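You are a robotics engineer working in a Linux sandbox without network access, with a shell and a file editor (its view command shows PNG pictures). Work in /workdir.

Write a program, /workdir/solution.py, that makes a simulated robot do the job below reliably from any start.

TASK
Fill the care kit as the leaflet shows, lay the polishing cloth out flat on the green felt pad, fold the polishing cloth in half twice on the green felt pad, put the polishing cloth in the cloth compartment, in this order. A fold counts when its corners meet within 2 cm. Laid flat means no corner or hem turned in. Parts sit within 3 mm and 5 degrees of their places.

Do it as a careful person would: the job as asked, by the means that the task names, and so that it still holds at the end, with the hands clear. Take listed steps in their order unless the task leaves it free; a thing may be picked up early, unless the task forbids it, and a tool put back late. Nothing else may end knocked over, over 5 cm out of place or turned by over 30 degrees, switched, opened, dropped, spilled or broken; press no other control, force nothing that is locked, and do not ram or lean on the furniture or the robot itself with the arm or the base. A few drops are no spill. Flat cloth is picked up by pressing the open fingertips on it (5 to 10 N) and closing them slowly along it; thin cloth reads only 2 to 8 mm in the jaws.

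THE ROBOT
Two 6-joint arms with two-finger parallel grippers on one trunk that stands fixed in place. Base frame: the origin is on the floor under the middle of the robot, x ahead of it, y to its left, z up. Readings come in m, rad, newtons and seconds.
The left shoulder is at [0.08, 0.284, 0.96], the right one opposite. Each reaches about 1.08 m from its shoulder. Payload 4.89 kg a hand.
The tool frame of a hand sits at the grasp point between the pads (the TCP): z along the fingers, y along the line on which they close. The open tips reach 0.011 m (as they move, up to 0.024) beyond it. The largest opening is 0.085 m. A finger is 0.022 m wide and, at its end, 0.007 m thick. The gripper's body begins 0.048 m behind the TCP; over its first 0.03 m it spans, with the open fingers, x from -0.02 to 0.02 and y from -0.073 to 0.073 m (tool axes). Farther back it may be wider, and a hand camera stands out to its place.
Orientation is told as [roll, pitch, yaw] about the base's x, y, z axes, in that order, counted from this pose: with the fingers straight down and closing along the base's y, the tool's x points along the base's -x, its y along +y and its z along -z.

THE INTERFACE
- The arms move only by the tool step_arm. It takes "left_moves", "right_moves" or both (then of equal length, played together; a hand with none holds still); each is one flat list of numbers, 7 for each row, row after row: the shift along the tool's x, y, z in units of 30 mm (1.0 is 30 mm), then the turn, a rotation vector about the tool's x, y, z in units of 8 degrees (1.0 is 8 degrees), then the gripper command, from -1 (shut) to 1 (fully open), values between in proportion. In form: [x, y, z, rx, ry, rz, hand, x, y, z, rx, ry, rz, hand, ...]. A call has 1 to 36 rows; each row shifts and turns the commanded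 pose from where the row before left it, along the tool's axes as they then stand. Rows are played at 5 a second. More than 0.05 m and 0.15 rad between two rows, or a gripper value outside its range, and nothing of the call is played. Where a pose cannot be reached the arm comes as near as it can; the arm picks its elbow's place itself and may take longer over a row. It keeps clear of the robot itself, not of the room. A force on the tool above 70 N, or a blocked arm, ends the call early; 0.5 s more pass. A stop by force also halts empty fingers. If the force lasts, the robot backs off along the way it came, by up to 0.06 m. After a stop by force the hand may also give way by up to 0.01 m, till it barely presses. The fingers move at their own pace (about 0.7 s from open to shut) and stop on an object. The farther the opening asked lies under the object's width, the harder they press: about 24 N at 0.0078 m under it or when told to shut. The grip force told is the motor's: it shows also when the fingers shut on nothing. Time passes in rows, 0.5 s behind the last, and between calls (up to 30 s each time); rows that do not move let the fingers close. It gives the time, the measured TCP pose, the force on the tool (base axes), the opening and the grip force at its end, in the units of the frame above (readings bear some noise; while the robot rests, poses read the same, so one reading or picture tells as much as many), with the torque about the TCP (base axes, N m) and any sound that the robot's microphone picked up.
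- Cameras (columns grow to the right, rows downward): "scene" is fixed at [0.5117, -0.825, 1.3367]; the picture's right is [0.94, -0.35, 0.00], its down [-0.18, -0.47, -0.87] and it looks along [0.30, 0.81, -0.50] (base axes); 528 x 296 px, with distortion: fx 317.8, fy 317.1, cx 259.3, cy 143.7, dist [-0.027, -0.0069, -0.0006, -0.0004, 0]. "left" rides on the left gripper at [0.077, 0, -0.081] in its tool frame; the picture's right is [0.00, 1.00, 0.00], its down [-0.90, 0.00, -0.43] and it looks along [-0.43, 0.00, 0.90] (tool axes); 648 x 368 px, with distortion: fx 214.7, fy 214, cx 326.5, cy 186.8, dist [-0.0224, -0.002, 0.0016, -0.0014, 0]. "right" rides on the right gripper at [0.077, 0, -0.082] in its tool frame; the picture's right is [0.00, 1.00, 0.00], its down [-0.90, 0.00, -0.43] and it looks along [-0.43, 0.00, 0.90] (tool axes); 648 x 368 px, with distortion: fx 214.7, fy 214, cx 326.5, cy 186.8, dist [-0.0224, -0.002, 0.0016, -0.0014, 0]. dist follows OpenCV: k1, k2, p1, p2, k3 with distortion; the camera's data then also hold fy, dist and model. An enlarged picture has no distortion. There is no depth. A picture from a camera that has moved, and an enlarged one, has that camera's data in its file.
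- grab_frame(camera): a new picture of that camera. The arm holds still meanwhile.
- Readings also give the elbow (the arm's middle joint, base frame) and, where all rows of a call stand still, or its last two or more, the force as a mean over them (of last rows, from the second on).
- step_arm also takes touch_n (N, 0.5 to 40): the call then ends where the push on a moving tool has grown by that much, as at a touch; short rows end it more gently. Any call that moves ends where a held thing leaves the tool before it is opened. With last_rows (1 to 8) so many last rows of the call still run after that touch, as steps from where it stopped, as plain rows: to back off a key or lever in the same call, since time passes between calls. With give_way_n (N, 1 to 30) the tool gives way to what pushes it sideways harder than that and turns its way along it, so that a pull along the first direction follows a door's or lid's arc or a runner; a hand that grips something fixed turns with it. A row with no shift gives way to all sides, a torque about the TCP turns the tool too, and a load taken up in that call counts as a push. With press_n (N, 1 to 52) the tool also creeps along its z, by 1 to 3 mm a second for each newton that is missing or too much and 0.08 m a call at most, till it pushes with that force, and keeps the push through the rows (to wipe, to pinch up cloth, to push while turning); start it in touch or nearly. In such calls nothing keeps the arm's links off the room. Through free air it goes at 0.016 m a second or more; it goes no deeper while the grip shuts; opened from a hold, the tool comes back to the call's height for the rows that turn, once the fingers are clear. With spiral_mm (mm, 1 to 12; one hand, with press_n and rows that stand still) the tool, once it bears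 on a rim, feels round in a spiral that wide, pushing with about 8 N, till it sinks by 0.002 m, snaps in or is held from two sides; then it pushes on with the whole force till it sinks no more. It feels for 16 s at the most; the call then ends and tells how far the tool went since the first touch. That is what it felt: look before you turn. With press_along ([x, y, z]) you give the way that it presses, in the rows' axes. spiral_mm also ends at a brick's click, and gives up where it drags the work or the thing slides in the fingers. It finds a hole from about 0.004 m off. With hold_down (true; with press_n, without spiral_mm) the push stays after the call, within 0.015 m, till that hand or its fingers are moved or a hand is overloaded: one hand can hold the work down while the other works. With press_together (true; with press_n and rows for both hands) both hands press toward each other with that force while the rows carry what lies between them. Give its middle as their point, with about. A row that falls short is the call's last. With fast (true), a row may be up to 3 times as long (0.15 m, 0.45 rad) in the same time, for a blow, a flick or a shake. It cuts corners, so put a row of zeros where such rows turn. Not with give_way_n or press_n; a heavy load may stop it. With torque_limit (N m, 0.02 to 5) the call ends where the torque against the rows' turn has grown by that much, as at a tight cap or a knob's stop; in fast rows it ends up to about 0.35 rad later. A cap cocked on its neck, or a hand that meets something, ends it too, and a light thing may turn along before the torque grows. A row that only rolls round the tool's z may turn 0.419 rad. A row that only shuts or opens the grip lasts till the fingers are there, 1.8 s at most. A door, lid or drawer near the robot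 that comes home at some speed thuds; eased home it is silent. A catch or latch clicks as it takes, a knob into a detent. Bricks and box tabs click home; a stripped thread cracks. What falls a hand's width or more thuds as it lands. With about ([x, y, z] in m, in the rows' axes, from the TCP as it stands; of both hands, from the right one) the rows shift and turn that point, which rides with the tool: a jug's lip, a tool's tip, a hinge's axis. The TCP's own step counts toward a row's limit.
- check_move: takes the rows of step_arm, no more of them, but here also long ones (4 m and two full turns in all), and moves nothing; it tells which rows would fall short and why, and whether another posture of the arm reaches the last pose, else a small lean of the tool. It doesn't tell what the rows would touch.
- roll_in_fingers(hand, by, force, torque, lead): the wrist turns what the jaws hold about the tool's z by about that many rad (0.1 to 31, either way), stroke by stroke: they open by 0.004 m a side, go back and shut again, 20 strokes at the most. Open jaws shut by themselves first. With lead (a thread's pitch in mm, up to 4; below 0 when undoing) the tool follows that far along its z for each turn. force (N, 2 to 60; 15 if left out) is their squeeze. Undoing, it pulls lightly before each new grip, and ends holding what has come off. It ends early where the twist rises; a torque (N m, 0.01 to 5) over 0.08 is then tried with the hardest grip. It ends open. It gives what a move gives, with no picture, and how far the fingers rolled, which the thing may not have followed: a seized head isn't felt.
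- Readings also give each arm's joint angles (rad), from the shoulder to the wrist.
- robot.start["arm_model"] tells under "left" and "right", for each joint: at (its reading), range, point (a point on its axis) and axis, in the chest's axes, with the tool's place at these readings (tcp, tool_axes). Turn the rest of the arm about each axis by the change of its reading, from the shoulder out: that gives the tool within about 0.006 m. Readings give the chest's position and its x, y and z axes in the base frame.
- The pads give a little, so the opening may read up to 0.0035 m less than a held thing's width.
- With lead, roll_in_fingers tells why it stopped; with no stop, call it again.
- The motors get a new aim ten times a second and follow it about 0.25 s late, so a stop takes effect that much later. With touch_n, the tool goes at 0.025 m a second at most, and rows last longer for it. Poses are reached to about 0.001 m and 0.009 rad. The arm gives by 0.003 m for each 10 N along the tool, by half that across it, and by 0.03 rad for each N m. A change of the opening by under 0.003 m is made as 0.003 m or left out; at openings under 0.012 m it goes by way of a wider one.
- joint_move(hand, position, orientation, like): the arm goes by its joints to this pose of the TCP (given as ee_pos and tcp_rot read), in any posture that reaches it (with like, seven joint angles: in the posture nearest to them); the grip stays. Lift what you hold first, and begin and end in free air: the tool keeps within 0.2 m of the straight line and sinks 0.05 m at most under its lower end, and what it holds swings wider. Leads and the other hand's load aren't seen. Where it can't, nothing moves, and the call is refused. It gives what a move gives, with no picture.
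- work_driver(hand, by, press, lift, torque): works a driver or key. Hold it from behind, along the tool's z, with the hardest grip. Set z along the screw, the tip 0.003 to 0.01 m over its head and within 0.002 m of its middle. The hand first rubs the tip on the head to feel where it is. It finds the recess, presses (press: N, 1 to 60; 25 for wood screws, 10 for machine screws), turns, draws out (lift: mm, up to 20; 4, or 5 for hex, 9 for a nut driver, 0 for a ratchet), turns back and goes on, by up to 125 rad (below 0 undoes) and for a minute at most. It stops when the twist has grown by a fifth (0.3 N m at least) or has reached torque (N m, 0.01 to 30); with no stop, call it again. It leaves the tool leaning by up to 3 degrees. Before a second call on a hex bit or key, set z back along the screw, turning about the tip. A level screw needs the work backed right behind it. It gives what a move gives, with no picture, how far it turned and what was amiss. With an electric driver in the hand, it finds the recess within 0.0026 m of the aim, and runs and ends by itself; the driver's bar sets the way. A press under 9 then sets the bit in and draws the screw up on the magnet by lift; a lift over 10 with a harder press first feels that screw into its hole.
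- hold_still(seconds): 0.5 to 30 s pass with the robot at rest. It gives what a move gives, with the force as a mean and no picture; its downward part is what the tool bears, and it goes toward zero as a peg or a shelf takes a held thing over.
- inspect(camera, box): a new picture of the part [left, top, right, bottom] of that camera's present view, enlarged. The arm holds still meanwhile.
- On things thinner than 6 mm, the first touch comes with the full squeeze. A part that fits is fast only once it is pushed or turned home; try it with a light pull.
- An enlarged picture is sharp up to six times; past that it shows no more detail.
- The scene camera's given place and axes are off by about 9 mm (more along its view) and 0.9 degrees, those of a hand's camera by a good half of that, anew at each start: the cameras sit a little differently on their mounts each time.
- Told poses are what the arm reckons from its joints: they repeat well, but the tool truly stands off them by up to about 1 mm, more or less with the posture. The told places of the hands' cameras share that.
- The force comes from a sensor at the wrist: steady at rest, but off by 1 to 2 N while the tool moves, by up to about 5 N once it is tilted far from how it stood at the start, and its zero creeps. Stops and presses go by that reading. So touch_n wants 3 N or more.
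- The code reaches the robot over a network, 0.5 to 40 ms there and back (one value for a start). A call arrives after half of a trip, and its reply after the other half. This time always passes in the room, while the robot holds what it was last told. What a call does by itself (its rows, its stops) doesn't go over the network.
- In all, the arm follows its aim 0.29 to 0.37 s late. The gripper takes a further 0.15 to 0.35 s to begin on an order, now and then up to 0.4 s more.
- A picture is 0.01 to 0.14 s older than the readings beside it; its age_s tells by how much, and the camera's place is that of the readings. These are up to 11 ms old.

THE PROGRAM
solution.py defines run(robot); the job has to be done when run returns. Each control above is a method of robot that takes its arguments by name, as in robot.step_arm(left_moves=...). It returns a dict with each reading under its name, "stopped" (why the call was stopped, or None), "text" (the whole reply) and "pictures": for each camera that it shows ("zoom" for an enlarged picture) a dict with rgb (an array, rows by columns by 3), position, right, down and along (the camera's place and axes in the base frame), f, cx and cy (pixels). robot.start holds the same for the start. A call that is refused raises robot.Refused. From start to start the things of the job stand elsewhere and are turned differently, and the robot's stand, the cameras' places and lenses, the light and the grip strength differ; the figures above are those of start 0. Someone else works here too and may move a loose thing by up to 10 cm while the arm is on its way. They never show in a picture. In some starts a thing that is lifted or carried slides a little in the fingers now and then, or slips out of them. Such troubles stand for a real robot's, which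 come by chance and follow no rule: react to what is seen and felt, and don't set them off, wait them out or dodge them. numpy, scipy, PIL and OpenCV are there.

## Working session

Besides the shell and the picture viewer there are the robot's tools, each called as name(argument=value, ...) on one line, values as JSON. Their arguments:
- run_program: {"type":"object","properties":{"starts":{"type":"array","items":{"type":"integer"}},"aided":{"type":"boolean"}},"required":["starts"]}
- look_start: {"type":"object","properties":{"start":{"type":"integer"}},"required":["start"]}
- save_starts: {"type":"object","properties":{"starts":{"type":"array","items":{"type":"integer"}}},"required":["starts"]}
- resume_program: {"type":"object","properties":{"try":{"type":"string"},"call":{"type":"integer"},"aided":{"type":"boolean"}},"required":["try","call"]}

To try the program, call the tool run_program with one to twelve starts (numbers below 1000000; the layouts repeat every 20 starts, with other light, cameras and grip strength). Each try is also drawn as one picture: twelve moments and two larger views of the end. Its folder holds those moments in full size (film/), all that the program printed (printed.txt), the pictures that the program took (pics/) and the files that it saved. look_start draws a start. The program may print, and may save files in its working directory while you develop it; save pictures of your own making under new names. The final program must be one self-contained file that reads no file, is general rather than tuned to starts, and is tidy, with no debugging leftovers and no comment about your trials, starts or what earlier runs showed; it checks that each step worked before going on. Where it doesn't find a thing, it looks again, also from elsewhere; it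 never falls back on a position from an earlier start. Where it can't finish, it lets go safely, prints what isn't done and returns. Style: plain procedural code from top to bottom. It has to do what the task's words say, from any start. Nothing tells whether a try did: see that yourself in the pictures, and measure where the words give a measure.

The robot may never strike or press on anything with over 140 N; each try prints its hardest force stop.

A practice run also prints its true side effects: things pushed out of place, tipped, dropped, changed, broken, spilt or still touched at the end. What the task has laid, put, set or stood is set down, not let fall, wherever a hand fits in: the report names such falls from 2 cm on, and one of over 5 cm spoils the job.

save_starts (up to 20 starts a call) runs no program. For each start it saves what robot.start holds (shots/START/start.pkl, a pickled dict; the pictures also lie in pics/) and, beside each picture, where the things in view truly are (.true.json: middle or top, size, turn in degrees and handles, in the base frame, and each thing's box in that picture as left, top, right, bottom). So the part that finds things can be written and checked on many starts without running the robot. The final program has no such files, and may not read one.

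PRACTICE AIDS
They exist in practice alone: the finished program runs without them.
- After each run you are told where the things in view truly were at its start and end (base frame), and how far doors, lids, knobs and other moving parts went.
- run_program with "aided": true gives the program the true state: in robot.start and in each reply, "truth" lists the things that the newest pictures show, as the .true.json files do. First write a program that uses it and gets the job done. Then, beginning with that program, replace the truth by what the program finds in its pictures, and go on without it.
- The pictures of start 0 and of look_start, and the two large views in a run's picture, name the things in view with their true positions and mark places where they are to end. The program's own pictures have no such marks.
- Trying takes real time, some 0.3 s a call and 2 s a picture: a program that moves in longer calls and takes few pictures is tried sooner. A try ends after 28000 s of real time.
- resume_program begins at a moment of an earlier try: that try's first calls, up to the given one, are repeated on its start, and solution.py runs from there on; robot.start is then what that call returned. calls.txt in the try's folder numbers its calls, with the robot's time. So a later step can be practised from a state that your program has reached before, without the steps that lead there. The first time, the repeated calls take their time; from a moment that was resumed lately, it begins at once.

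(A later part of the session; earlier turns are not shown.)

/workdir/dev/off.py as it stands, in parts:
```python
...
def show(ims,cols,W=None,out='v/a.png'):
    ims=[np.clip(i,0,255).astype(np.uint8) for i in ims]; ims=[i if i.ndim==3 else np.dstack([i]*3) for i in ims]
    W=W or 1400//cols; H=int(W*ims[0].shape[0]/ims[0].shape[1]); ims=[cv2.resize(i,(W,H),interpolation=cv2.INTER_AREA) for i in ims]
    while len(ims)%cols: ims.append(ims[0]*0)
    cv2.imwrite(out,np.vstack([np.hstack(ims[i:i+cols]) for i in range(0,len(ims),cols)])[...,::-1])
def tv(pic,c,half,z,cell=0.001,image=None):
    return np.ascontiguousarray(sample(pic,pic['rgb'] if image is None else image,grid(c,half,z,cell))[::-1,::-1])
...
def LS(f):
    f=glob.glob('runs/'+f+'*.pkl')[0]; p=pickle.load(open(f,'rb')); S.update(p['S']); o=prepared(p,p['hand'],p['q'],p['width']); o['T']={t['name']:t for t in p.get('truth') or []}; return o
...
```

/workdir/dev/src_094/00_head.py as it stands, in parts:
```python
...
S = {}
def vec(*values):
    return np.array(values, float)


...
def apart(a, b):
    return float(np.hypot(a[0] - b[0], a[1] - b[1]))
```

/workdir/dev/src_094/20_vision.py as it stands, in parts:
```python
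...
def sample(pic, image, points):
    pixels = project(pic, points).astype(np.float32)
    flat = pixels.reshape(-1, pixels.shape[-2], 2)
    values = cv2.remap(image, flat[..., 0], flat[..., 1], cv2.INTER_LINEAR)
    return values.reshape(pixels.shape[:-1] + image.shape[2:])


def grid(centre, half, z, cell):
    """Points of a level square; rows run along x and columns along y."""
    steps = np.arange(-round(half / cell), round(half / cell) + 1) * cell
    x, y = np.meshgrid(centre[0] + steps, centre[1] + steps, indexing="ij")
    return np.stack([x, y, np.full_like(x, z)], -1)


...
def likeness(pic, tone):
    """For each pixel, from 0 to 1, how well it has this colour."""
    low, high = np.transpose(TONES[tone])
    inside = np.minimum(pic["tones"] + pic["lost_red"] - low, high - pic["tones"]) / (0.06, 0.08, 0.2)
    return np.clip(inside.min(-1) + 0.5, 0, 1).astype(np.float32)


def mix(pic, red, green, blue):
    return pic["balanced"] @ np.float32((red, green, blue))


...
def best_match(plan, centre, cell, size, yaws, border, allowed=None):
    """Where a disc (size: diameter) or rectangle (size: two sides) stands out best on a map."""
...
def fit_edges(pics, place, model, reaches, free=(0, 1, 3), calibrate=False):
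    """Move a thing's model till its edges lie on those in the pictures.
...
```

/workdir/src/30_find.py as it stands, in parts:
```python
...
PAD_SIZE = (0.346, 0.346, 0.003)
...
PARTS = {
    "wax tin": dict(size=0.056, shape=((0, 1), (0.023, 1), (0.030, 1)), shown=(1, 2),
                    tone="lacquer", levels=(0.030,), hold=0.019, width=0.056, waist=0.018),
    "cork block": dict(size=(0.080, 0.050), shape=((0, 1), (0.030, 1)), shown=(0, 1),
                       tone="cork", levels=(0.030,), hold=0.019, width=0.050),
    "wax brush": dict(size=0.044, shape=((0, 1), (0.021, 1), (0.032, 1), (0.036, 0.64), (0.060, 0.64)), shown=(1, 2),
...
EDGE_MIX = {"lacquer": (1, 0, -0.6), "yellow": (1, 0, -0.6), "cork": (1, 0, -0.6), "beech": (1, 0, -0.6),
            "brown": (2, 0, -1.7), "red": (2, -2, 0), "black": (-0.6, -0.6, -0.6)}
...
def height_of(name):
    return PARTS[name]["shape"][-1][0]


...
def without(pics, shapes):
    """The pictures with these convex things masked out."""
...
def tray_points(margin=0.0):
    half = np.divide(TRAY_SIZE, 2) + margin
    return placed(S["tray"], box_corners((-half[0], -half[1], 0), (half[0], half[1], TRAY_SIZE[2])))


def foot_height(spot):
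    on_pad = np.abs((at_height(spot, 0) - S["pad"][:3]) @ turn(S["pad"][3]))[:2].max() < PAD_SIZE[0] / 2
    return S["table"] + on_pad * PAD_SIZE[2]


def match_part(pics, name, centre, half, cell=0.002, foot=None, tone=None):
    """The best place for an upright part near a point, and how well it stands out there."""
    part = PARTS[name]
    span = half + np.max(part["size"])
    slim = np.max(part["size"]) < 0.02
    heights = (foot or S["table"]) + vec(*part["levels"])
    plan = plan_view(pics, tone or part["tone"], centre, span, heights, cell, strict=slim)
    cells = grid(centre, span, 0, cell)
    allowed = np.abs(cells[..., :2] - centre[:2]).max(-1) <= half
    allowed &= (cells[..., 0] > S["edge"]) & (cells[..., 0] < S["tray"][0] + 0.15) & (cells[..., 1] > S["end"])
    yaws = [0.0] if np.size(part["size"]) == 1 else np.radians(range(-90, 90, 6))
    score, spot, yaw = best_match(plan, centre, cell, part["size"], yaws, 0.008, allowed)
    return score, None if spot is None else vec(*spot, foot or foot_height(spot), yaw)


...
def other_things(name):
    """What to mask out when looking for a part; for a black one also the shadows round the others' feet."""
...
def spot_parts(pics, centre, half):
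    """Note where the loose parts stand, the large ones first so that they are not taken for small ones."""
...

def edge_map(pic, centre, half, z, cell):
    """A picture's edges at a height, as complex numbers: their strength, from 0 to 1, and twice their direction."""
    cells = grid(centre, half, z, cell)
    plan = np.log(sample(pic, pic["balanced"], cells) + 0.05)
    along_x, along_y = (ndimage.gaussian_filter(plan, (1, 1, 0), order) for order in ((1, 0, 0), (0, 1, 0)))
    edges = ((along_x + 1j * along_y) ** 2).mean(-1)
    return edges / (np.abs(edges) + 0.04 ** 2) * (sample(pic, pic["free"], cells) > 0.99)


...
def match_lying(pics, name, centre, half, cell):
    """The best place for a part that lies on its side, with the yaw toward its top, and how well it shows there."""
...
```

```bash
cd /workdir; cat src/60_fold.py; cat dev/r_full.py; cat dev/dbg.py; cat dev/off.py
```

```text
# ---------------------------------------------------------------- folding the cloth and putting it away

PINCH_WIDTH = 0.041
OVERHANG = 0.024
HEM_PITCH = 1.1
CREASE_PITCH = 1.2
CREASE_BITE = 0.007
TWO_LAYERS = 0.00165
FOUR_LAYERS = 0.0026
TOE_IN = {"left": 0.1, "right": -0.4}


def pinch_pose(hand, spot, yaw, lean):
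    """The pose for a pinch of flat cloth; it leans only in the plane of the pads, as far as reach demands."""
    while True:
        q = pose(spot + 0.011 * abs(np.sin(lean)) * UP + 0.02 * lean * heading(yaw), yaw, lean * heading(yaw)[:2])
        outward = np.sign((spot - S["base"][hand]) @ heading(yaw))
        if stretch(hand, shifted(q, 0.01 * UP)) < LONGEST_STRETCH + 0.005 or abs(lean) > 0.6:
            return q
        lean += 0.03 * outward


def pinch(poses):
    """Press the open fingertips on the flat cloth, shut them slowly and lift it a little.

    Returns whether each hand has a clean ridge of two layers; if not, the cloth is put down again.
    """
    follow({hand: [reachable(hand, q[:3] + 0.07 * UP, q[3], q[4:]), shifted(q, 0.01 * UP)]
            for hand, q in poses.items()}, widths=[PINCH_WIDTH] * 2)
    pressed = {}
    for hand, q in poses.items():
        move(hand, shifted(q, 0.004 * UP), shifted(q, -0.01 * UP), step=0.004, touch_n=3)
        pressed[hand] = shifted(q, (here(hand)[2] - q[2] - 0.0033) * UP)
    follow({hand: [q] * 8 for hand, q in pressed.items()}, widths=[*np.linspace(PINCH_WIDTH, 0, 7), 0])
    follow({hand: [shifted(q, 0.012 * UP), shifted(q, 0.025 * UP), shifted(q, 0.025 * UP)] for hand, q in pressed.items()})
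    if all(TWO_LAYERS < opening(hand) < 0.0045 for hand in poses):
        return True
    follow({hand: [shifted(q, 0.008 * UP)] for hand, q in pressed.items()}, 0.012)
    let_go(list(poses))
    return False


def strip_middle():
    """The y of the folded cloth's middle: on the pad, and where both arms reach it."""
    return np.clip(0.13, S["pad"][1] - 0.075, S["pad"][1] + 0.075)


def far_hem(spots, along):
    """From the left hand as it stands: where the strip's far end is, in line with each of these spots."""
    centre = np.mean(spots, 0)
    points = cloth_points(look("left", centre, 0.2), centre, 0.12, pad_top() + 0.002)
    in_line = [points[np.abs((points - spot) @ leftward(along)) < 0.01] - spot for spot in spots]
    return np.array([spot + along * ((line @ along).max() if len(line) else 0) for spot, line in zip(spots, in_line)])


def pinch_middles(corners, aside):
    """Pinch the middles of the cloth's far and near hems."""
    poses = {}
    for hand, left, right, side, lean in (("left", corners[0], corners[3], -1, 0.0), ("right", corners[1], corners[2], 1, 0.1)):
        hem = unit(right - left)
        spot = left + (max(apart(left, right) / 2, SIDE / 2 - 0.001) + aside) * hem + side * 0.015 * leftward(hem)
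        poses[hand] = pinch_pose(hand, at_height(spot, pad_top()), bearing(leftward(hem)), lean)
    return pinch(poses)


def fold_once():
    """Lift the pinched cloth so that it hangs double, and lay it down on the pad as a strip.

    The strip is then drawn toward the robot till its end juts out over the table's edge.
    """
    start = {hand: here(hand) for hand in HANDS}
    span, skew = apart(start["left"], start["right"]), bearing(start["left"] - start["right"])
    first = at_height(start["left"] + start["right"], 2 * pad_top()) / 2

    def carry(way, step):
        follow({hand: [reachable(hand, middle + side * span * heading(angle), start[hand][3] + angle - skew,
                                 start[hand][4:]) for middle, angle in way]
                for hand, side in (("left", 0.5), ("right", -0.5))}, step)

    last, left = vec(S["pad"][0] - 0.025, strip_middle() - 0.074, pad_top()), vec(0, 1, 0)
    carry([(first + 0.08 * UP, skew), (first + 0.15 * UP, skew), (last + 0.17 * left + 0.17 * UP, 0)], 0.02)
    carry([(last + behind * left + height * UP, 0)
           for behind, height in ((0.17, 0.135), (0.14, 0.125), (0.08, 0.08), (0, 0.012))], 0.015)
    last = vec(S["edge"] - 0.003 + span / 2, last[1], pad_top() + 0.012)
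    for _ in range(3):
        if not all(holds_cloth(hand) for hand in HANDS):
            break
        carry([(last, 0.025)], 0.012)
        end = far_hem([at_height(here("left"), pad_top()) + (0.02, 0.105, 0)], vec(1, 0, 0))[0]
        lack = OVERHANG - SIDE + end[0] - S["edge"]
        if abs(lack) < 0.003:
            break
        last[0] -= np.clip(lack if lack > 0 else lack - 0.008, -0.03, 0.03)
    held = all(holds_cloth(hand) for hand in HANDS)
    let_go(HANDS)
    return held


def sight_folded(height, size, thickness):
    """The folded cloth's points, its corners, and the way from its near end to its far end."""
    park("right")
    spot = vec(S["pad"][0] - 0.03, strip_middle(), S["table"])
    points = cloth_points(look_down("left", spot, height, size), spot, 0.24, pad_top() + thickness)
    if not len(points):
        return points, np.zeros((4, 3)), vec(1, 0, 0)
    corners = corners_of(points)[0] * (1, 1, 0) + pad_top() * UP
    return points, corners, unit(corners[0] + corners[3] - corners[1] - corners[2])


def is_neat(points, along, length, width):
    """Whether the cloth fills a rectangle that is no larger than this."""
    sides = (np.ptp(points @ along), np.ptp(points @ leftward(along))) if len(points) else (0, 0)
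    return 0.8 * length < sides[0] < length and 0.75 * width < sides[1] < width and area(points) > 0.8 * np.prod(sides)


def hem_pose(hand, tip, along, pitch):
    """A hand's pose on a hem that runs across a direction. It is pitched forward as far as reach demands."""
    while True:
        tilt = Rotation.from_rotvec(-pitch * leftward(along)) * Rotation.from_rotvec(-TOE_IN[hand] * along)
        q = pose_of(tip, tilt.as_matrix() @ tool_axes(pose(tip, bearing(along) - np.sign(TOE_IN[hand]) * QUARTER)))
        if stretch(hand, q) < LONGEST_STRETCH or pitch > 0.7:
            return q
        pitch += 0.02


def follow_hem(way, along, step, widths=None):
    """Move both hands; each entry of the way holds their fingertips' places and their pitch."""
    return follow({hand: [hem_pose(hand, tips[k], along, pitch) for tips, pitch in way]
                   for k, hand in enumerate(HANDS)}, step, widths)


def grasp_hem(near, along):
    """Take the strip's drooping end by its faces; the lower fingers swing it up before the jaws shut."""
    def jaws(gap, ahead, height):
        lower = near + ahead * along + height * UP
        return lower + gap / 2 * (np.cos(HEM_PITCH) * along + np.sin(HEM_PITCH) * UP), HEM_PITCH

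    def work_jaws(stages):
        follow_hem([jaws(*stage) for stage in stages], along, 0.02, [stage[0] for stage in stages])

    aside = np.outer((1, -1), leftward(along))
    way_in = [(near + 0.1 * aside + 0.18 * UP, 0.4), (near + 0.02 * aside - 0.04 * along + 0.08 * UP, 0.9),
              jaws(0.056, -0.045, -0.03), jaws(0.056, -0.02, -0.03), jaws(0.056, 0.005, -0.03)]
    closing = [(0.056, 0.005, -0.024), (0.05, 0.005, -0.018), (0.044, 0.004, -0.012), (0.038, 0.002, -0.006),
               (0.032, 0, -0.001), (0.024, 0, 0.001), (0.016, -0.001, 0.002), (0.008, -0.002, 0.003)] + [(0, 0, 0.006)] * 3
    if follow_hem(way_in, along, 0.035, [0.056] * 5):
        work_jaws(closing)
        if clamped(HANDS, 0.005):
            return True
        work_jaws([(0.032, -0.002, 0.003)] * 3 + closing[3::-1])
    follow_hem(way_in[::-1], along, 0.035, [0.056] * 5)
    return False


def fold_again(corners, along):
    """Turn the end of the strip that juts out over onto its other end.

    The arch is just taut enough for the fold to reach the strip's middle before it closes to a crease.
    """
    far_left, near_left, near_right, far_right = corners
    near = np.array([near_left - 0.022 * leftward(along), near_right + 0.026 * leftward(along)])
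    near -= np.outer(near[:, 0] - S["edge"] + 0.009, along) / along[0]
    far = far_left - np.outer((0.022, 0.022 + apart(*near)), unit(far_left - far_right))
    bite = SIDE - np.linalg.norm(far - near, axis=1)
    if bite.min() < 0.004 or not grasp_hem(near, along):
        return False

    def arch(end, stations):
        follow_hem([(near + share * (end - near) + height * UP, pitch) for share, height, pitch in stations], along, 0.02)

    arch(far - np.outer(bite + 0.02, along),
         ((0.03, 0.045, 0.9), (0.15, 0.08, 0.55), (0.32, 0.104, 0.2), (0.52, 0.115, 0), (0.68, 0.107, -0.15)))
    end = far_hem(far, along) - np.outer(bite + 0.015, along)
    arch(end, ((0.8, 0.085, -0.2), (0.9, 0.054, -0.2), (1, 0.019, 0)))
    held = all(opening(hand) > 0.0007 for hand in HANDS)
    follow_hem([(end + ahead * along + height * UP, 0) for ahead, height in ((0.012, 0.019), (0.03, 0.016), (0.03, 0.046))],
               along, 0.005, [0.03] * 3)
    follow_hem([(end + 0.04 * np.outer((1, -1), leftward(along)) + 0.13 * UP, 0)], along, 0.04)
    return held


def sweep_corners(corner, along):
    """Pass the shut fingertips low over the place where the cloth's corners meet, to lay down any that stands up."""
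    out = unit(2 * along + leftward(along))
    way = [reachable("left", corner + ahead * out + height * UP, bearing(out))
           for ahead, height in ((-0.045, 0.05), (-0.045, 0.012), (-0.03, 0.0085), (0.022, 0.0075), (0.03, 0.05))]
    move("left", way[0], step=0.048, width=0)
    move("left", *way[1:], step=0.012)


def fold_cloth(corners):
    """Fold the flat cloth twice. Returns the packet's points and its direction."""
    for aside in (0, -0.003, 0.003, 0):
        if pinch_middles(corners, aside):
            break
        watch_pad()
        corners = smoothed_corners()
        if corners is None:
            raise Stuck("the cloth no longer lies flat")
    else:
        raise Stuck("the cloth could not be pinched")
    fold_once()
    for _ in range(3):
        strip, corners, along = sight_folded(0.26, 0.44, 0.002)
        if not is_neat(strip, along, 0.3, 0.175):
            raise Stuck("the first fold is not neat")
        if fold_again(corners, along):
            break
    park("right")
    sweep_corners(corners[0], along)
    packet, _, along = sight_folded(0.22, 0.36, 0.005)
    if not is_neat(packet, along, 0.175, 0.175):
        raise Stuck("the second fold is not neat")
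    return packet, along


def overhang_at(y):
    """How far the cloth juts out over the table's edge."""
    spot = vec(S["edge"], y, S["table"])
    move("right", pose(spot + (0.065, 0, 0.07)))
    points = cloth_points(look("right", spot, 0.16), spot, 0.08, S["table"] + 0.002, past_edge=0.05)
    return S["edge"] - points[np.abs(points[:, 1] - y) < 0.01][:, 0].min(initial=S["edge"] + 0.08)


def draw_to_edge(way_down, y):
    """Come down on the packet with the open fingertips and draw it along, till they stand over the table's edge."""
    move("right", shifted(way_down[0], 0.08 * UP), shifted(way_down[0], 0.016 * UP), width=0.04)
    move("right", *way_down, step=0.003)
    move("right", here("right"), here("right"), press_n=6)
    move("right", pose(vec(min(S["edge"] + 0.006, here("right")[0]), y, here("right")[2])), step=0.006, press_n=6)
    last = pose(vec(S["edge"] - 0.007, y, here("right")[2] - 0.002))
    move("right", shifted(here("right"), -0.002 * UP), last, step=0.006)
    move("right", shifted(last, 0.04 * UP), step=0.015)


def slide_to_edge(points, along):
    """Press the packet's last fold flat and draw it by that till it juts out over the table's edge. Returns its y.

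    The flat crease ties the top layer to the bottom one, so that the layers do not slide on each other.
    """
    across = leftward(along)
    middle = ((points @ across).max() + (points @ across).min()) / 2
    crease = farthest(points[np.abs(points @ across - middle) < 0.001], -along)
    draw_to_edge([pose(at_height(crease + behind * along, pad_top() + height), bearing(along))
                  for behind, height in ((0.003, 0.0123), (0.013, 0.0063), (0.015, 0.0033))], crease[1])
    return crease[1]


def grasp_crease(y, juts):
    """Take the crease that juts out by its faces; the lower finger comes up under it as the jaws shut.

    Jaws that find only the outer layer draw it farther out and take a deeper bite.
    """
    def jaws(gap, ahead, height):
        lower = vec(S["edge"] + ahead, y, S["table"] + height)
        return pose(lower + gap / 2 * vec(np.cos(CREASE_PITCH), 0, np.sin(CREASE_PITCH)), -QUARTER, (CREASE_PITCH, 0))

    def work_jaws(stages, ahead):
        follow({"right": [jaws(gap, ahead, height) for gap, height in stages]}, 0.02, [gap for gap, _ in stages])

    bite = min(CREASE_BITE - juts, -0.003)
    way_in = [pose(vec(S["edge"] - 0.04, y, S["table"] + 0.09), -QUARTER, (0.8, 0))]
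    way_in += [jaws(0.048, bite - back, -0.022) for back in (0.04, 0.016, 0)]
    closing = [(0.048, -0.022), (0.04, -0.014), (0.032, -0.007), (0.024, -0.002), (0.016, 0), (0.008, 0.001)]
    if move("right", *way_in, step=0.025, width=0.048):
        for deep in (False, True):
            work_jaws(closing[1:] + [(0, 0.003)] * 3, bite)
            if not clamped(["right"], 0.007):
                break
            if deep or opening("right") > FOUR_LAYERS:
                return True
            move("right", jaws(0, bite - 0.015, 0.003), step=0.005)
            work_jaws(closing[::-1], bite - 0.015)
            move("right", way_in[-1])
    move("right", *way_in[::-1], step=0.025, width=0.048)
    return False


def take_packet(points, along):
    """Bring the packet to the table's edge and take it by its crease. Returns whether the right hand has it."""
    y = slide_to_edge(points, along)
    for _ in range(4):
        juts = overhang_at(y)
        if juts > CREASE_BITE + 0.002:
            if grasp_crease(y, juts):
                return True
        elif juts > -0.03:
            draw_to_edge([pose(vec(S["edge"] + 0.011 - juts, y, pad_top() + height)) for height in (0.0083, 0.0013)], y)
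        else:
            break
    return False


def lay_in_compartment():
    """Lift the held packet till it hangs, and draw it over the tray's near wall, which keeps its layers together.

    The fingers point the way of the draw, so that the packet meets the wall with its bulging side.
    """
    ahead = heading(wrap(S["tray"][3], np.pi))
    floor, q = placed(S["tray"], COMPARTMENT), here("right")

    def at(x, height, pitch):
        return reachable("right", floor + x * ahead + height * UP, bearing(ahead) - QUARTER, pitch * ahead[:2])

    peel = [pose(q[:3] + (x, 0, z), -QUARTER, (pitch, 0)) for x, z, pitch in ((0, 0.04, 1.0), (0.03, 0.1, 0.7), (0.08, 0.18, 0.5))]
    move("right", *peel, at(-0.135, 0.18, 0.5), step=0.02)
    move("right", at(-0.135, 0.155, 0.5), at(-0.08, 0.14, 0.4), step=0.014)
    move("right", at(-0.02, 0.09, 0.3), at(0.03, 0.045, 0.2), at(0.058, 0.018, 0.2), step=0.014)
    q = here("right")
    follow({"right": [q, q, shifted(q, 0.01 * UP + 0.008 * ahead), shifted(q, 0.1 * UP + 0.008 * ahead)]}, 0.015, [0.022] * 4)


def lies_in_compartment():
    pic = view_tray(COMPARTMENT[1])
    floor = placed(S["tray"], COMPARTMENT)
    points = cloth_points(pic, floor, 0.16, floor[2] + 0.008, in_tray=True)
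    return area(points) > 0.6 * (SIDE / 2) ** 2 and np.abs((points - floor) @ turn(S["tray"][3]))[:, :2].max() < 0.098


def stow_cloth(packet, along):
    park("left")
    view_tray(COMPARTMENT[1])
    for _ in range(2):
        if len(packet) and take_packet(packet, along):
            break
        packet, _, along = sight_folded(0.22, 0.36, 0.005)
        park("left")
    else:
        raise Stuck("the folded cloth could not be taken")
    lay_in_compartment()
    if not lies_in_compartment():
        raise Stuck("the cloth does not lie within its compartment")

def _held(name, grasp):
    t = seen(name)
    if t:
        e = (vec(*t['centre']) - held_place(name, grasp)[:3] - height_of(name) / 2 * UP) * 1000
        log('   held', name, r3(e, 1), t.get('yaw'))
        if np.abs(e).max() > 3: log('   ! held', name, r3(e, 1))
_seat = seat_part
def seat_part(name, grasp, probes):
    _held(name, grasp); D['probes'] = 0; ok = _seat(name, grasp, probes)
    D.setdefault('pr', []).append(D['probes'])
    if not ok: log('   ! seat failed', name)
    return ok
hook('lower_onto', lambda o, *a: D.update(probes=D.get('probes', 0) + 1))
hook('sight_tray', lambda o, *a: S['packed'] and log('   ! sight_tray', r3(o)))
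def _kit(o):
    keep('kit'); T = D['truth']; tr = T['care kit tray']; place = vec(*tr['centre'][:2], 0.74, np.radians(tr['yaw'] + 90))
    e = {n: np.linalg.norm(vec(*T[n]['centre']) - placed(place, vec(*POCKETS[n], TRAY_FLOOR + height_of(n) / 2))) for n in PARTS}
    log('   = kit', round(S['now']['t']), 'probes', ''.join(map(str, D.get('pr', []))), 'worst', round(max(e.values()) * 1000))
hook('fill_kit', _kit)
hook('draw_onto_pad', lambda o, *a: D.update(draws=D.get('draws', 0) + 1))
hook('stroke', lambda o, *a: D.update(strokes=D.get('strokes', 0) + 1))
def _flat(o):
    if seen('polishing cloth'): order()
    keep('flat'); log('   = flat', o is not None, 'draws', D.get('draws'), 'strokes', D.get('strokes'), cl() and (cl()[1:], gaps(seen('polishing cloth'))))
hook('smoothed_corners', _flat)
hook('pinch', lambda o, p: log('   = pinch', o, [opening(h) for h in p]))
hook('grasp_hem', lambda o, *a: log('   = hem', o, [opening(h) for h in HANDS]))
hook('grasp_crease', lambda o, *a: log('   = crease', o, opening('right')))
def _neat(o, points, along, length, width):
    sides = (np.ptp(points @ along), np.ptp(points @ leftward(along))); tag = 'strip' if length > 0.2 else 'packet'
    keep(tag); log('   =', tag, o, r3(sides, 3), round(area(points) / np.prod(sides), 3), seen('polishing cloth') and (seen('polishing cloth')['top_z'], short()))
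hook('is_neat', _neat)
hook('overhang_at', lambda o, *a: log('   = slid', round(o, 3), S['robot'].r.start.get('truth') and short(peek(box=(60, 70, 330, 230)))))
hook('lies_in_compartment', lambda o: log('   = end', o, seen('polishing cloth') and short()))
def report():
    for l in open('log.txt'):
        l = l.rstrip()
        if l.startswith(('   !', '   =', 'hook')): print(l.strip()[:150].replace('np.float64', ''))
        elif 'stopped in' in l and 'as was asked' not in l or 'left the tool' in l or ('TOUCH' in l or 'as was asked' in l) and ('pick_part' in l or 'drag' in l): print('!', l[:45], l[l.find(' w='):][:70])
    print(round(S['now']['t']), round(time.time() - D['t0']))
_run = run
def run(robot):
    try: _run(Spy(robot))
    finally: report()

# ---- dev helpers
import pickle, time, sys, traceback
D = dict(n=0, calls=0, truth={}, t0=time.time())
def log(*a):
    with open('log.txt', 'a') as f: print(*a, file=f)
def r3(v, k=4): return np.round(np.array(v, float), k).tolist()
def who():
    return '/'.join([f.name for f in traceback.extract_stack()[:-2] if f.name not in ('follow', 'move', '<module>', 'run', 'look', 'call', 'wrapped', '<lambda>', '<listcomp>','<dictcomp>') and f.filename == who.__code__.co_filename][-2:])
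class Spy:
    def __init__(s, robot): s.r = robot; s.start = robot.start; s.Refused = robot.Refused
    def __getattr__(s, name):
        def call(**kw):
            r = getattr(s.r, name)(**kw); D['calls'] += 1
            D['truth'].update({t['name']: t for t in r.get('truth') or []})
            if name in ('grab_frame', 'inspect'):
                pic = dict(list(r['pictures'].values())[0]); h = kw['camera']; pic.update(hand=h, truth=r.get('truth'))
                if h in HANDS: pic.update(q=here(h), width=opening(h))
                pic['S'] = {k: v for k, v in S.items() if k not in ('robot', 'now') and not callable(v)}
                D['n'] += 1; D['last'] = r.get('truth'); tag = f"{D['n']:03d}_{who().split('/')[-1]}"
                pickle.dump(pic, open(tag + '.pkl', 'wb')); log(f"#{D['calls']} PIC {tag} {h}")
            else:
                old = S['now']; S['now'] = r
                for h in HANDS:
                    if h + '_moves' in kw or kw.get('hand') == h:
                        extra = [l[:160] for l in r['text'].split('\n') if not l.startswith(('chest', 'left joints', 'right joints', 'left_', 'right_', 't:', 'stopped'))]
                        log(f"#{D['calls']} t={r['t']:.1f} {who()} {h[0]} q={r3(here(h))} F={r[h+'_wrist_force']} w={r[h+'_width']}", (r['stopped'] or '')[:90], extra or '')
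                S['now'] = old
            return r
        return call
def keep(tag): pickle.dump({k: v for k, v in S.items() if k not in ('robot', 'now') and not callable(v)}, open(f'{tag}.state', 'wb')); log('STATE', tag, D['calls'])
def hook(name, after):
    f = globals()[name]
    def wrapped(*a, **k):
        out = f(*a, **k)
        try: after(out, *a, **k)
        except Exception as e: log('hook', name, repr(e))
        return out
    globals()[name] = wrapped
def seen(name): return {t['name']: t for t in D.get('last') or []}.get(name)
hook('fit_part', lambda o, pic, n, pl: log('   fit', n, r3(o[0]), round(o[1], 2), 'err', seen(n) and r3((o[0][:2] - seen(n)['centre'][:2]) * 1000, 1), seen(n) and seen(n)['centre']))
hook('track_tray', lambda o, *a: log('   tray', o, r3(S['tray']), [(t['name'], t.get('centre'), t.get('yaw')) for t in D.get('last') or [] if 'tray' in t['name'] or (t['name'] in PARTS and t['name'] not in S['loose'] and t['name'] not in S['packed'])]))
hook('spot_parts', lambda o, *a: log('   spot', {n: round(apart(p, D['truth'][n]['centre']) * 1000) if n in D['truth'] else r3(p) for n, p in S['loose'].items()}))
hook('plan_grasp', lambda o, *a: log('   plan', o and {k: round(float(v), 3) for k, v in o.items()}))
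hook('survey', lambda o: (log('   survey', {k: r3(S[k]) for k in ('pad', 'tray', 'edge', 'table')}, {h: r3(S['mount'][h] * 1000, 1) for h in HANDS}), keep('survey')))
def spy(tag, at=None, size=0.5):
    pic = D.get('scene')
    if pic is None: pic = D['scene'] = dict(position=vec(0.5117,-0.825,1.3367), right=vec(.94,-.35,0), down=vec(-.18,-.47,-.87), along=vec(.3,.81,-.5))
    at = vec(S['pad'][0]-0.12, S['pad'][1]-0.03, 0.76) if at is None else at
    d = at - pic['position']; z = d @ pic['along']; u = 318*(d@pic['right'])/z+259; v = 317*(d@pic['down'])/z+144; s = 318*size/z/2
    r = S['robot'].r.inspect(camera='scene', box=[int(max(0,u-s*1.4)), int(max(0,v-s*0.8)), int(min(528,u+s*1.4)), int(min(296,v+s*0.8))]); D['calls'] += 1; D['n'] += 1
    pickle.dump(dict(rgb=r['pictures']['zoom']['rgb'][::-1,::-1]), open(f"{D['n']:03d}_spy_{tag}.pkl", 'wb'))
    t = {t['name']: t for t in r.get('truth') or []}.get('polishing cloth'); log(f"#{D['calls']} SPY", tag, t and (t['own_corners'], t['top_z'], t['lies_open']))
def cl():
    t = seen('polishing cloth'); return t and (t['own_corners'], t['top_z'], t['lies_open'])
hook('cloth_points', lambda o, *a, **k: cl() and log('   cloth', cl(), gaps(seen('polishing cloth'))))
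def resume(robot, state):
    import base64
    now = robot.start if 'left_ee_pos' in robot.start else robot.step_arm(left_moves=[0]*6+[-1])
    key = min(state, key=lambda k: abs(k[0] + 1 - now['t'])); log('resume', key, now['t'])
    S.clear(); S.update(pickle.loads(base64.b64decode(state[key]))); S['robot'] = Spy(robot); S['now'] = now
    for h in HANDS: S['grip'][h] = 0 if opening(h) < 0.01 else opening(h)
def quick(robot):
    begin(Spy(robot)); T = {t['name']: t for t in robot.start['truth']}; p = T['green felt pad']['top']
    S.update(pad=vec(p[0], p[1], 0.74, 0), table=0.74, edge=p[0] - 0.2, tray=vec(p[0] + 0.067, p[1] - 0.385, 0.74, 0), packed=[], loose={}, end=-0.6)
    c = T['cork block']['centre']; D['seed'] = int(robot.start['pictures']['scene']['rgb'].sum()) % 100000
def peek(cam='scene', box=(100, 90, 300, 210), tag=None):
    r = S['robot'].r.inspect(camera=cam, box=list(box)); D['calls'] += 1
    if tag: D['n'] += 1; pickle.dump(dict(rgb=r['pictures']['zoom']['rgb'][::-1,::-1]), open(f"{D['n']:03d}_spy_{tag}.pkl", 'wb'))
    return {t['name']: t for t in r.get('truth') or []}.get('polishing cloth')
def gaps(t):
    c = np.array(t['own_corners']); d = np.linalg.norm(c[:, None] - c, axis=-1) * 1000
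    return sorted(np.round(d[np.triu_indices(4, 1)]).astype(int).tolist())
def order():
    c = np.array(seen('polishing cloth')['own_corners']); m = c.mean(0)
    S['order'] = [int(np.argmax((c - m) @ heading((k + 0.5) * QUARTER))) for k in range(4)]
def signed(t=None, skew=0.0):
    """NL-FL, NR-FR, FR-FL in strip axes (along, across), mm"""
    t = t or seen('polishing cloth'); c = np.array(t['own_corners'])[S['order']] @ turn(skew) * 1000
    return dict(far=r3(c[0] - c[3], 0), near=r3(c[1] - c[2], 0), flap=r3(((c[1] + c[2]) - (c[0] + c[3])) / 2, 0), gaps=gaps(t), top=t['top_z'], open=t['lies_open'])
def spy_pinch():
    for h, i, j in (('left', 0, 3), ('right', 1, 2)):
        t = peek() if h == 'left' else t
        if t:
            d = np.linalg.norm((np.array(t['own_corners'])[S['order']] - here(h)[:3])[:, :2], axis=1) * 1000
            print('   pinch', h, 'top', round(d[i]), 'bottom', round(d[j]), 'w', opening(h))
hook('wing_spans', lambda o, *a: log('   spans', r3(o, 3)))
hook('corners_of', lambda o, p: log('   corners', r3(o[0][:, :2], 3), 'blunt', round(o[1], 3), 'area', round(area(p) / SIDE ** 2, 3)))
def raw(t=None):
    t = t or peek(); return t and np.round(np.array(t['own_corners'])[S['order']] * 1000).astype(int).tolist()
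def short(t=None):
    d = signed(t); return [[int(v) for v in d[k]] for k in ('far', 'near', 'flap')] + ['max', max(d['gaps']) if max(d['gaps']) < 200 else d['gaps'][1]]
def side(tag, at, size=0.1):
    pic = look('left', at, size)
import sys,glob,pickle,os
for f in sorted(glob.glob('/workdir/src/*.py')): exec(compile(open(f).read(),f,'exec'))
np.set_printoptions(precision=4,suppress=True,linewidth=200)
S["grey"]={}; S["mount"]={h:np.zeros(6) for h in HANDS}
def L(d,n):
    p=pickle.load(open(f'{d}/{n}.pkl','rb')); return prepared(p,p['hand'],p['q'],p['width'])
def TR(d):
    s=int(d.split('start')[1])%20; import json; T={}
    for f in glob.glob(f'/workdir/shots/{s}/pics/*.true.json'): T.update({t['name']:t for t in json.load(open(f))['things']})
    for f in glob.glob(d+'/p_*.pkl'): T.update({t['name']:t for t in pickle.load(open(f,'rb'))['truth'] or []})
    return T
def show(ims,cols,W=None,out='v/a.png'):
    ims=[np.clip(i,0,255).astype(np.uint8) for i in ims]; ims=[i if i.ndim==3 else np.dstack([i]*3) for i in ims]
    W=W or 1400//cols; H=int(W*ims[0].shape[0]/ims[0].shape[1]); ims=[cv2.resize(i,(W,H),interpolation=cv2.INTER_AREA) for i in ims]
    while len(ims)%cols: ims.append(ims[0]*0)
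    cv2.imwrite(out,np.vstack([np.hstack(ims[i:i+cols]) for i in range(0,len(ims),cols)])[...,::-1])
def tv(pic,c,half,z,cell=0.001,image=None):
    return np.ascontiguousarray(sample(pic,pic['rgb'] if image is None else image,grid(c,half,z,cell))[::-1,::-1])
DS=sorted(glob.glob('runs/03[23]_start*'))
def LS(f):
    f=glob.glob('runs/'+f+'*.pkl')[0]; p=pickle.load(open(f,'rb')); S.update(p['S']); o=prepared(p,p['hand'],p['q'],p['width']); o['T']={t['name']:t for t in p.get('truth') or []}; return o
def LG(f,G=None):
    f=f if f.endswith('.pkl') else glob.glob('runs/'+f+'*.pkl')[0]; p=pickle.load(open(f,'rb')); S.update(p['S']); h=p['hand']
    if G and h in S['grey']:
        k=G/S['grey'][h].mean(); S['grey']=dict(S['grey']); S['grey'][h]=S['grey'][h]*k; p['rgb']=np.clip(p['rgb']*k,0,255).astype(np.uint8)
    o=prepared(p,h,p['q'],p['width']); o['T']={t['name']:t for t in p.get('truth') or []}; return o
```

```bash
cd /workdir; ls runs/102_start142/*.pkl runs/100_start142/*.pkl; cat dev/x17.tpl; cat /tmp/a.py; cat /tmp/b.py; cat dev/mp.py
```

```text
runs/100_start142/001_overview.pkl
runs/100_start142/002_overview.pkl
runs/100_start142/003_overview.pkl
runs/100_start142/004_sight_tray.pkl
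runs/100_start142/005_overview.pkl
runs/100_start142/006_overview.pkl
runs/100_start142/007_overview.pkl
runs/100_start142/008_look_down.pkl
runs/100_start142/009_look_down.pkl
runs/100_start142/010_look_down.pkl
runs/100_start142/011_look_down.pkl
runs/100_start142/012_look_down.pkl
runs/100_start142/013_look_down.pkl
runs/102_start142/001_overview.pkl
runs/102_start142/002_overview.pkl
runs/102_start142/003_overview.pkl
runs/102_start142/004_.pkl
runs/102_start142/005_look_down.pkl
runs/102_start142/006_pick_part.pkl
runs/102_start142/007_pack_part.pkl
runs/102_start142/008_.pkl
runs/102_start142/009_look_down.pkl
runs/102_start142/010_pick_part.pkl
runs/102_start142/011_pack_part.pkl
runs/102_start142/012_.pkl
runs/102_start142/013_look_down.pkl
runs/102_start142/014_pick_part.pkl
runs/102_start142/015_pack_part.pkl
runs/102_start142/016_.pkl
runs/102_start142/017_look_down.pkl
runs/102_start142/018_pick_part.pkl
runs/102_start142/019_pack_part.pkl
runs/102_start142/020_.pkl
runs/102_start142/021_look_down.pkl
runs/102_start142/022_pick_part.pkl
runs/102_start142/023_pack_part.pkl

P = dict(ways={}); P.update(PARAMS)
def run(robot):
    resume(robot, STATE); overview(); S['loose'] = {n: p for n, p in S['loose'].items() if n not in P['ways']}
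    for name, yaw in P['ways'].items():
        c = vec(*D['truth'][name]['centre'])
        move('right', reachable('right', at_height(c, 0.88) + (0.077, 0, 0)), width=0); look('right', c, 0.16)
        ok = stand_up(name, vec(c[0], c[1], foot_height(c), np.radians(yaw)))
        look_down('right', standing_place()[:3], 0.12, 0.16); print(name, ok, seen(name) and seen(name)['centre'], r3(standing_place()), round(S['now']['t']))
        S['loose'][name] = standing_place(); print(pack_part(name, PROBES)); rise('right', S['table'] + HOVER)
    for l in open('log.txt'):
        if 'reach' in l or 'stopped' in l and 'as was asked' not in l: print(l[:330])
exec(open('dev/off.py').read())
import time
def ov(fs,names):
    pics=[LS(f) for f in fs]; T={}
    for p in pics: T.update(p['T'])
    tray=S['tray'][:3]; spot_parts(pics,tray+(-0.08,-0.05,0),0.45); print('upright',{n:round(apart(p,T[n]['centre'])*1000) for n,p in S['loose'].items()})
    for n in names:
        t=time.time(); sc,pl=match_lying(without(pics,other_things(n)),n,tray+(-0.08,-0.05,0),0.45,0.002)
        print(n,round(sc,2),np.round((pl[:2]-T[n]['centre'][:2])*1000),round(np.degrees(pl[3])),T[n]['centre'][2],round(time.time()-t,1))
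R=[n for n in PARTS if n!='cork block']
ov(['100_start142/005','100_start142/006','100_start142/007'],R)
ov(['095_start121/027','095_start121/028','095_start121/029'],['black wax stick'])
ov(['095_start130/014','095_start130/015','095_start130/016'],R)
for k,n in zip(range(8,14),("wax tin","oil bottle","wax brush","red wax stick","yellow wax stick","black wax stick")):
    p=LS(f'100_start142/{k:03d}'); c=vec(*p['T'][n]['centre']); sc,pl=match_lying([p],n,c,0.07,0.001); print('close',n,round(sc,2),np.round((pl[:2]-c[:2])*1000),round(np.degrees(pl[3])))
exec(open('dev/off.py').read())
ims=[];ims2=[]
for k,n,yaw in zip(range(8,14),("wax tin","oil bottle","wax brush","red wax stick","yellow wax stick","black wax stick"),(290,105,0,348,258,276)):
    if n=='wax brush': continue
    p=LS(f'100_start142/{k:03d}'); c=vec(*p['T'][n]['centre'])
    e=edge_map(p,c,0.06,c[2],0.001); im=tv(p,c,0.06,c[2],0.0004).copy()
    for pts,_ in lying_lines(n):
        w=pts*np.exp(1j*np.radians(yaw))
        for q in w[::4]: cv2.circle(im,(int(round(150-q.imag/0.0004)),int(round(150-q.real/0.0004))),0,(255,0,255),-1)
    ims.append(im); ims2.append(np.abs(e)[::-1,::-1]*255)
show(ims+ims2,5,300)
import cv2,numpy as np,sys,glob,pickle
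# usage: mp.py cols width glob...   (pkl pictures, turned upright)
cols=int(sys.argv[1]); W=int(sys.argv[2]); ims=[]
for g in sys.argv[3:]:
    for f in sorted(glob.glob('runs/'+g+'.pkl')):
        im=np.ascontiguousarray(pickle.load(open(f,'rb'))['rgb'][::-1,::-1,::-1]); h,w=im.shape[:2]
        im=cv2.resize(im,(W,int(W*368/648)),interpolation=cv2.INTER_AREA); cv2.putText(im,f[5:-4].replace('_start',' '),(3,12),0,0.4,(255,0,255)); ims.append(im)
while len(ims)%cols: ims.append(ims[0]*0)
cv2.imwrite('v/a.png',np.vstack([np.hstack(ims[i:i+cols]) for i in range(0,len(ims),cols)]))
```

```bash
cd /workdir; cat > /tmp/c.py <<'E'
exec(open('dev/off.py').read())
ims=[];ims2=[];ims3=[]
for k,n,yaw in zip((4,8,12,16,20),("oil bottle","wax tin","red wax stick","yellow wax stick","black wax stick"),(105,290,348,258,276)):
    p=LS(f'102_start142/{k:03d}'); 
    n=min([m for m in PARTS if m in p['T']],key=lambda m:apart(p['T'][m]['centre'],p['eye']))
    c=vec(*p['T'][n]['centre']); print(k,n,c,p['eye'])
    ims.append(tv(p,c,0.06,c[2],0.0004)); ims2.append(tv(p,c,0.06,c[2],0.0004,likeness(p,PARTS[n]['tone']))*255)
    ims3.append(128+100*tv(p,c,0.06,c[2],0.0004,mix(p,*EDGE_MIX[PARTS[n]['tone']])))
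show(ims+ims2+ims3,5,280)
E
python3 /tmp/c.py
```

```text
4 oil bottle [ 0.657 -0.014  0.757] [ 0.656  -0.0077  0.9824]
8 wax tin [0.761 0.014 0.771] [0.7593 0.0193 0.981 ]
12 red wax stick [ 0.77  -0.396  0.749] [ 0.7716 -0.3882  0.9832]
16 yellow wax stick [ 0.682 -0.465  0.749] [ 0.6852 -0.4584  0.9834]
20 black wax stick [ 0.68  -0.196  0.749] [ 0.6807 -0.1902  0.9833]
```

View /workdir/v/a.png

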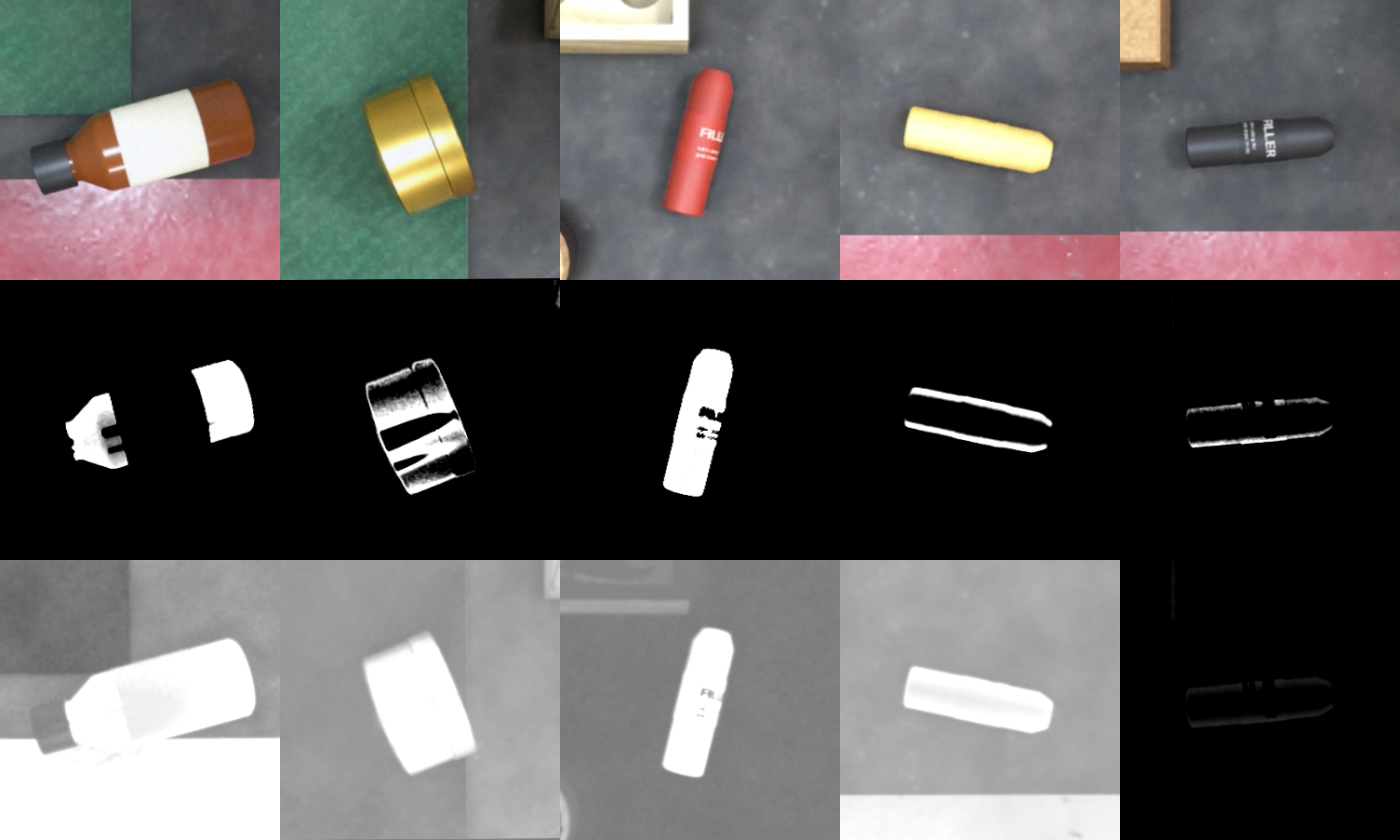

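```bash
cd /workdir; python3 - <<'E'
s=open('src/30_find.py').read()
i=s.index('def edge_map(')
s=s[:i]+'''def match_lying(pics, name, centre, half):
    """The best place near a point for a part that lies on its side, and how well it stands out there."""
    part, cell = PARTS[name], 0.002
    cells = grid(centre, half, S["table"] + part["size"] / 2, cell)
    shown, count = 0.0, 0
    for pic in pics:
        seen = sample(pic, pic["free"], cells) > 0.99
        plan = sample(pic, mix(pic, *EDGE_MIX[part["tone"]]), cells)
        shown, count = shown + seen * np.clip((plan - np.median(plan[seen & on_bench(cells)])) / 0.6, 0, 1), count + seen
    score, spot, yaw = best_match(on_bench(cells) * shown / np.maximum(count, 1), centre, cell,
                                  (height_of(name), part["size"]), np.radians(range(0, 180, 6)), 0.008)
    return score, vec(*spot, foot_height(spot), yaw)


def lying_model(name):
    """A lying part from above, with x toward its top: its flanks and the upper halves of its rims."""
    heights, shares = np.transpose(PARTS[name]["shape"])
    radius = PARTS[name]["size"] / 2
    edges = [((x, side * radius * np.interp(x, heights, shares), 0), (0, side, 0))
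             for x in np.arange(0.002, heights[-1], 0.002) for side in (1, -1)]
    edges += [((x, radius * share * np.sin(a), radius * share * np.cos(a)), (1 if x else -1, 0, 0))
              for x, share in zip(heights, shares) for a in np.linspace(-1.2, 1.2, 9)]
    points, normals = np.swapaxes(edges, 0, 1)
    return lambda pic, place: [
        (mix(pic, *EDGE_MIX[PARTS[name]["tone"]]), points + (-heights[-1] / 2, 0, radius), normals, 0.15)]


def fit_lying(pic, name, place):
    """A lying part's place, with the yaw toward its top, and the share of its edges that were met."""
    fits = [fit_edges([pic], place + (0, 0, 0, end), lying_model(name), (0.012, 0.006, 0.003, 0.003)) for end in (0, np.pi)]
    print('      ', [(np.round(f[0],3), round(f[1],2)) for f in fits])
    return max(fits, key=lambda fit: fit[1])


'''
s=s.replace('''def match_part(pics''','''def on_bench(points):
    """Which points lie on the part of the table where loose parts can be."""
    x, y = points[..., 0], points[..., 1]
    return (x > S["edge"]) & (x < S["tray"][0] + 0.15) & (y > S["end"]) & (y < S["pad"][1] + PAD_SIZE[1] / 2)


def match_part(pics''')
s=s.replace('''    allowed = np.abs(cells[..., :2] - centre[:2]).max(-1) <= half
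    allowed &= (cells[..., 0] > S["edge"]) & (cells[..., 0] < S["tray"][0] + 0.15) & (cells[..., 1] > S["end"])
''','''    allowed = (np.abs(cells[..., :2] - centre[:2]).max(-1) <= half) & on_bench(cells)
''')
s=s.replace('shape=((0, 1), (0.023, 1), (0.030, 1))','shape=((0, 1), (0.021, 1), (0.030, 1))')
open('src/30_find.py','w').write(s)
E
cat > /tmp/a.py <<'E'
exec(open('dev/off.py').read())
import time
def ov(fs,names):
    pics=[LS(f) for f in fs]; T={}
    for p in pics: T.update(p['T'])
    tray=S['tray'][:3]; spot_parts(pics,tray+(-0.08,-0.05,0),0.45); print('upright',{n:round(apart(p,T[n]['centre'])*1000) for n,p in S['loose'].items()})
    for n in names:
        t=time.time(); sc,pl=match_lying(without(pics,other_things(n)),n,tray+(-0.08,-0.05,0),0.45)
        print(n,round(sc,2),np.round((pl[:2]-T[n]['centre'][:2])*1000),round(np.degrees(pl[3])),T[n]['centre'][2],round(time.time()-t,1))
R=[n for n in PARTS if n!='cork block']
ov(['100_start142/005','100_start142/006','100_start142/007'],R)
ov(['095_start121/027','095_start121/028','095_start121/029'],['black wax stick'])
ov(['095_start130/014','095_start130/015','095_start130/016'],R)
for k,n,yaw in zip((4,8,12,16,20),("oil bottle","wax tin","red wax stick","yellow wax stick","black wax stick"),(105,290,348,258,276)):
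    p=LS(f'102_start142/{k:03d}'); c=vec(*p['T'][n]['centre']); p=without([p],[tray_points(0.003)])[0]; sc,pl=match_lying([p],n,c,0.08); pl,met=fit_lying(p,n,pl); print('close',n,round(sc,2),round(met,2),np.round((pl[:2]-c[:2])*1000),round(np.degrees(pl[3]))%360,yaw)
E
python3 /tmp/a.py
```

```text
upright {'cork block': 4, 'wax tin': 19, 'wax brush': 2, 'oil bottle': 64}
wax tin 0.79 [-102.  -31.] 0 0.771 0.4
wax brush 0.64 [0. 1.] 90 0.77 0.4
oil bottle 0.72 [ 4. -9.] 96 0.757 0.3
red wax stick 0.6 [-1. -1.] 168 0.749 0.4
yellow wax stick 0.75 [87. 68.] 168 0.749 0.4
black wax stick 0.47 [ 169. -217.] 0 0.749 0.4
upright {}
black wax stick 0.49 [ 101. -198.] 0 0.749 0.4
upright {'cork block': 1, 'wax tin': 25, 'wax brush': 1, 'oil bottle': 1, 'red wax stick': 1, 'yellow wax stick': 0, 'black wax stick': 1}
wax tin 0.48 [-1.  9.] 102 0.768 0.4
wax brush 0.67 [ 2. -9.] 90 0.77 0.5
oil bottle 0.42 [ -37. -371.] 0 0.786 0.4
red wax stick 0.44 [ 112. -309.] 0 0.771 0.4
yellow wax stick 0.37 [  6. -16.] 108 0.771 0.4
black wax stick 0.56 [ 181. -234.] 0 0.771 0.4
       [(array([ 0.655, -0.013,  0.738,  1.828]), np.float64(0.65)), (array([ 0.655, -0.016,  0.738,  4.823]), np.float64(0.39))]
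close oil bottle 0.73 0.65 [-2.  1.] 105 105
       [(array([0.759, 0.015, 0.741, 1.953]), np.float64(0.8)), (array([0.759, 0.015, 0.741, 5.094]), np.float64(0.8))]
close wax tin 0.74 0.8 [-2.  1.] 112 290
       [(array([ 0.769, -0.396,  0.738,  2.901]), np.float64(0.78)), (array([ 0.769, -0.396,  0.738,  6.043]), np.float64(0.9))]
close red wax stick 0.88 0.9 [-1.  0.] 346 348
       [(array([ 0.682, -0.464,  0.738,  1.367]), np.float64(0.76)), (array([ 0.682, -0.465,  0.738,  4.509]), np.float64(0.9))]
close yellow wax stick 0.92 0.9 [-0.  0.] 258 258
       [(array([ 0.729, -0.27 ,  0.738,  0.553]), np.float64(0.09)), (array([ 0.725, -0.269,  0.738,  3.581]), np.float64(0.09))]
close black wax stick 0.37 0.09 [ 45. -73.] 205 276
```

```bash
cd /workdir; cat > /tmp/d.py <<'E'
exec(open('dev/off.py').read())
ims=[]
bm=best_match
def best_match(plan,*a,**k):
    if len(ims)<99 and G: ims.append(plan[::-1,::-1][120:380]*255)
    return bm(plan,*a,**k)
G=False
def ov(fs,names):
    global G
    pics=[LS(f) for f in fs]; tray=S['tray'][:3]; G=False; spot_parts(pics,tray+(-0.08,-0.05,0),0.45); G=True
    ims.append(tv(pics[1],tray+(-0.08,-0.05,0),0.45,0.749,0.002)[120:380])
    for n in names: match_lying(without(pics,other_things(n)),n,tray+(-0.08,-0.05,0),0.45)
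ov(['100_start142/005','100_start142/006','100_start142/007'],['wax tin','black wax stick'])
ov(['095_start121/027','095_start121/028','095_start121/029'],['wax tin','black wax stick'])
show(ims,3,480)
E
python3 /tmp/d.py
```

```text
(no output)
```

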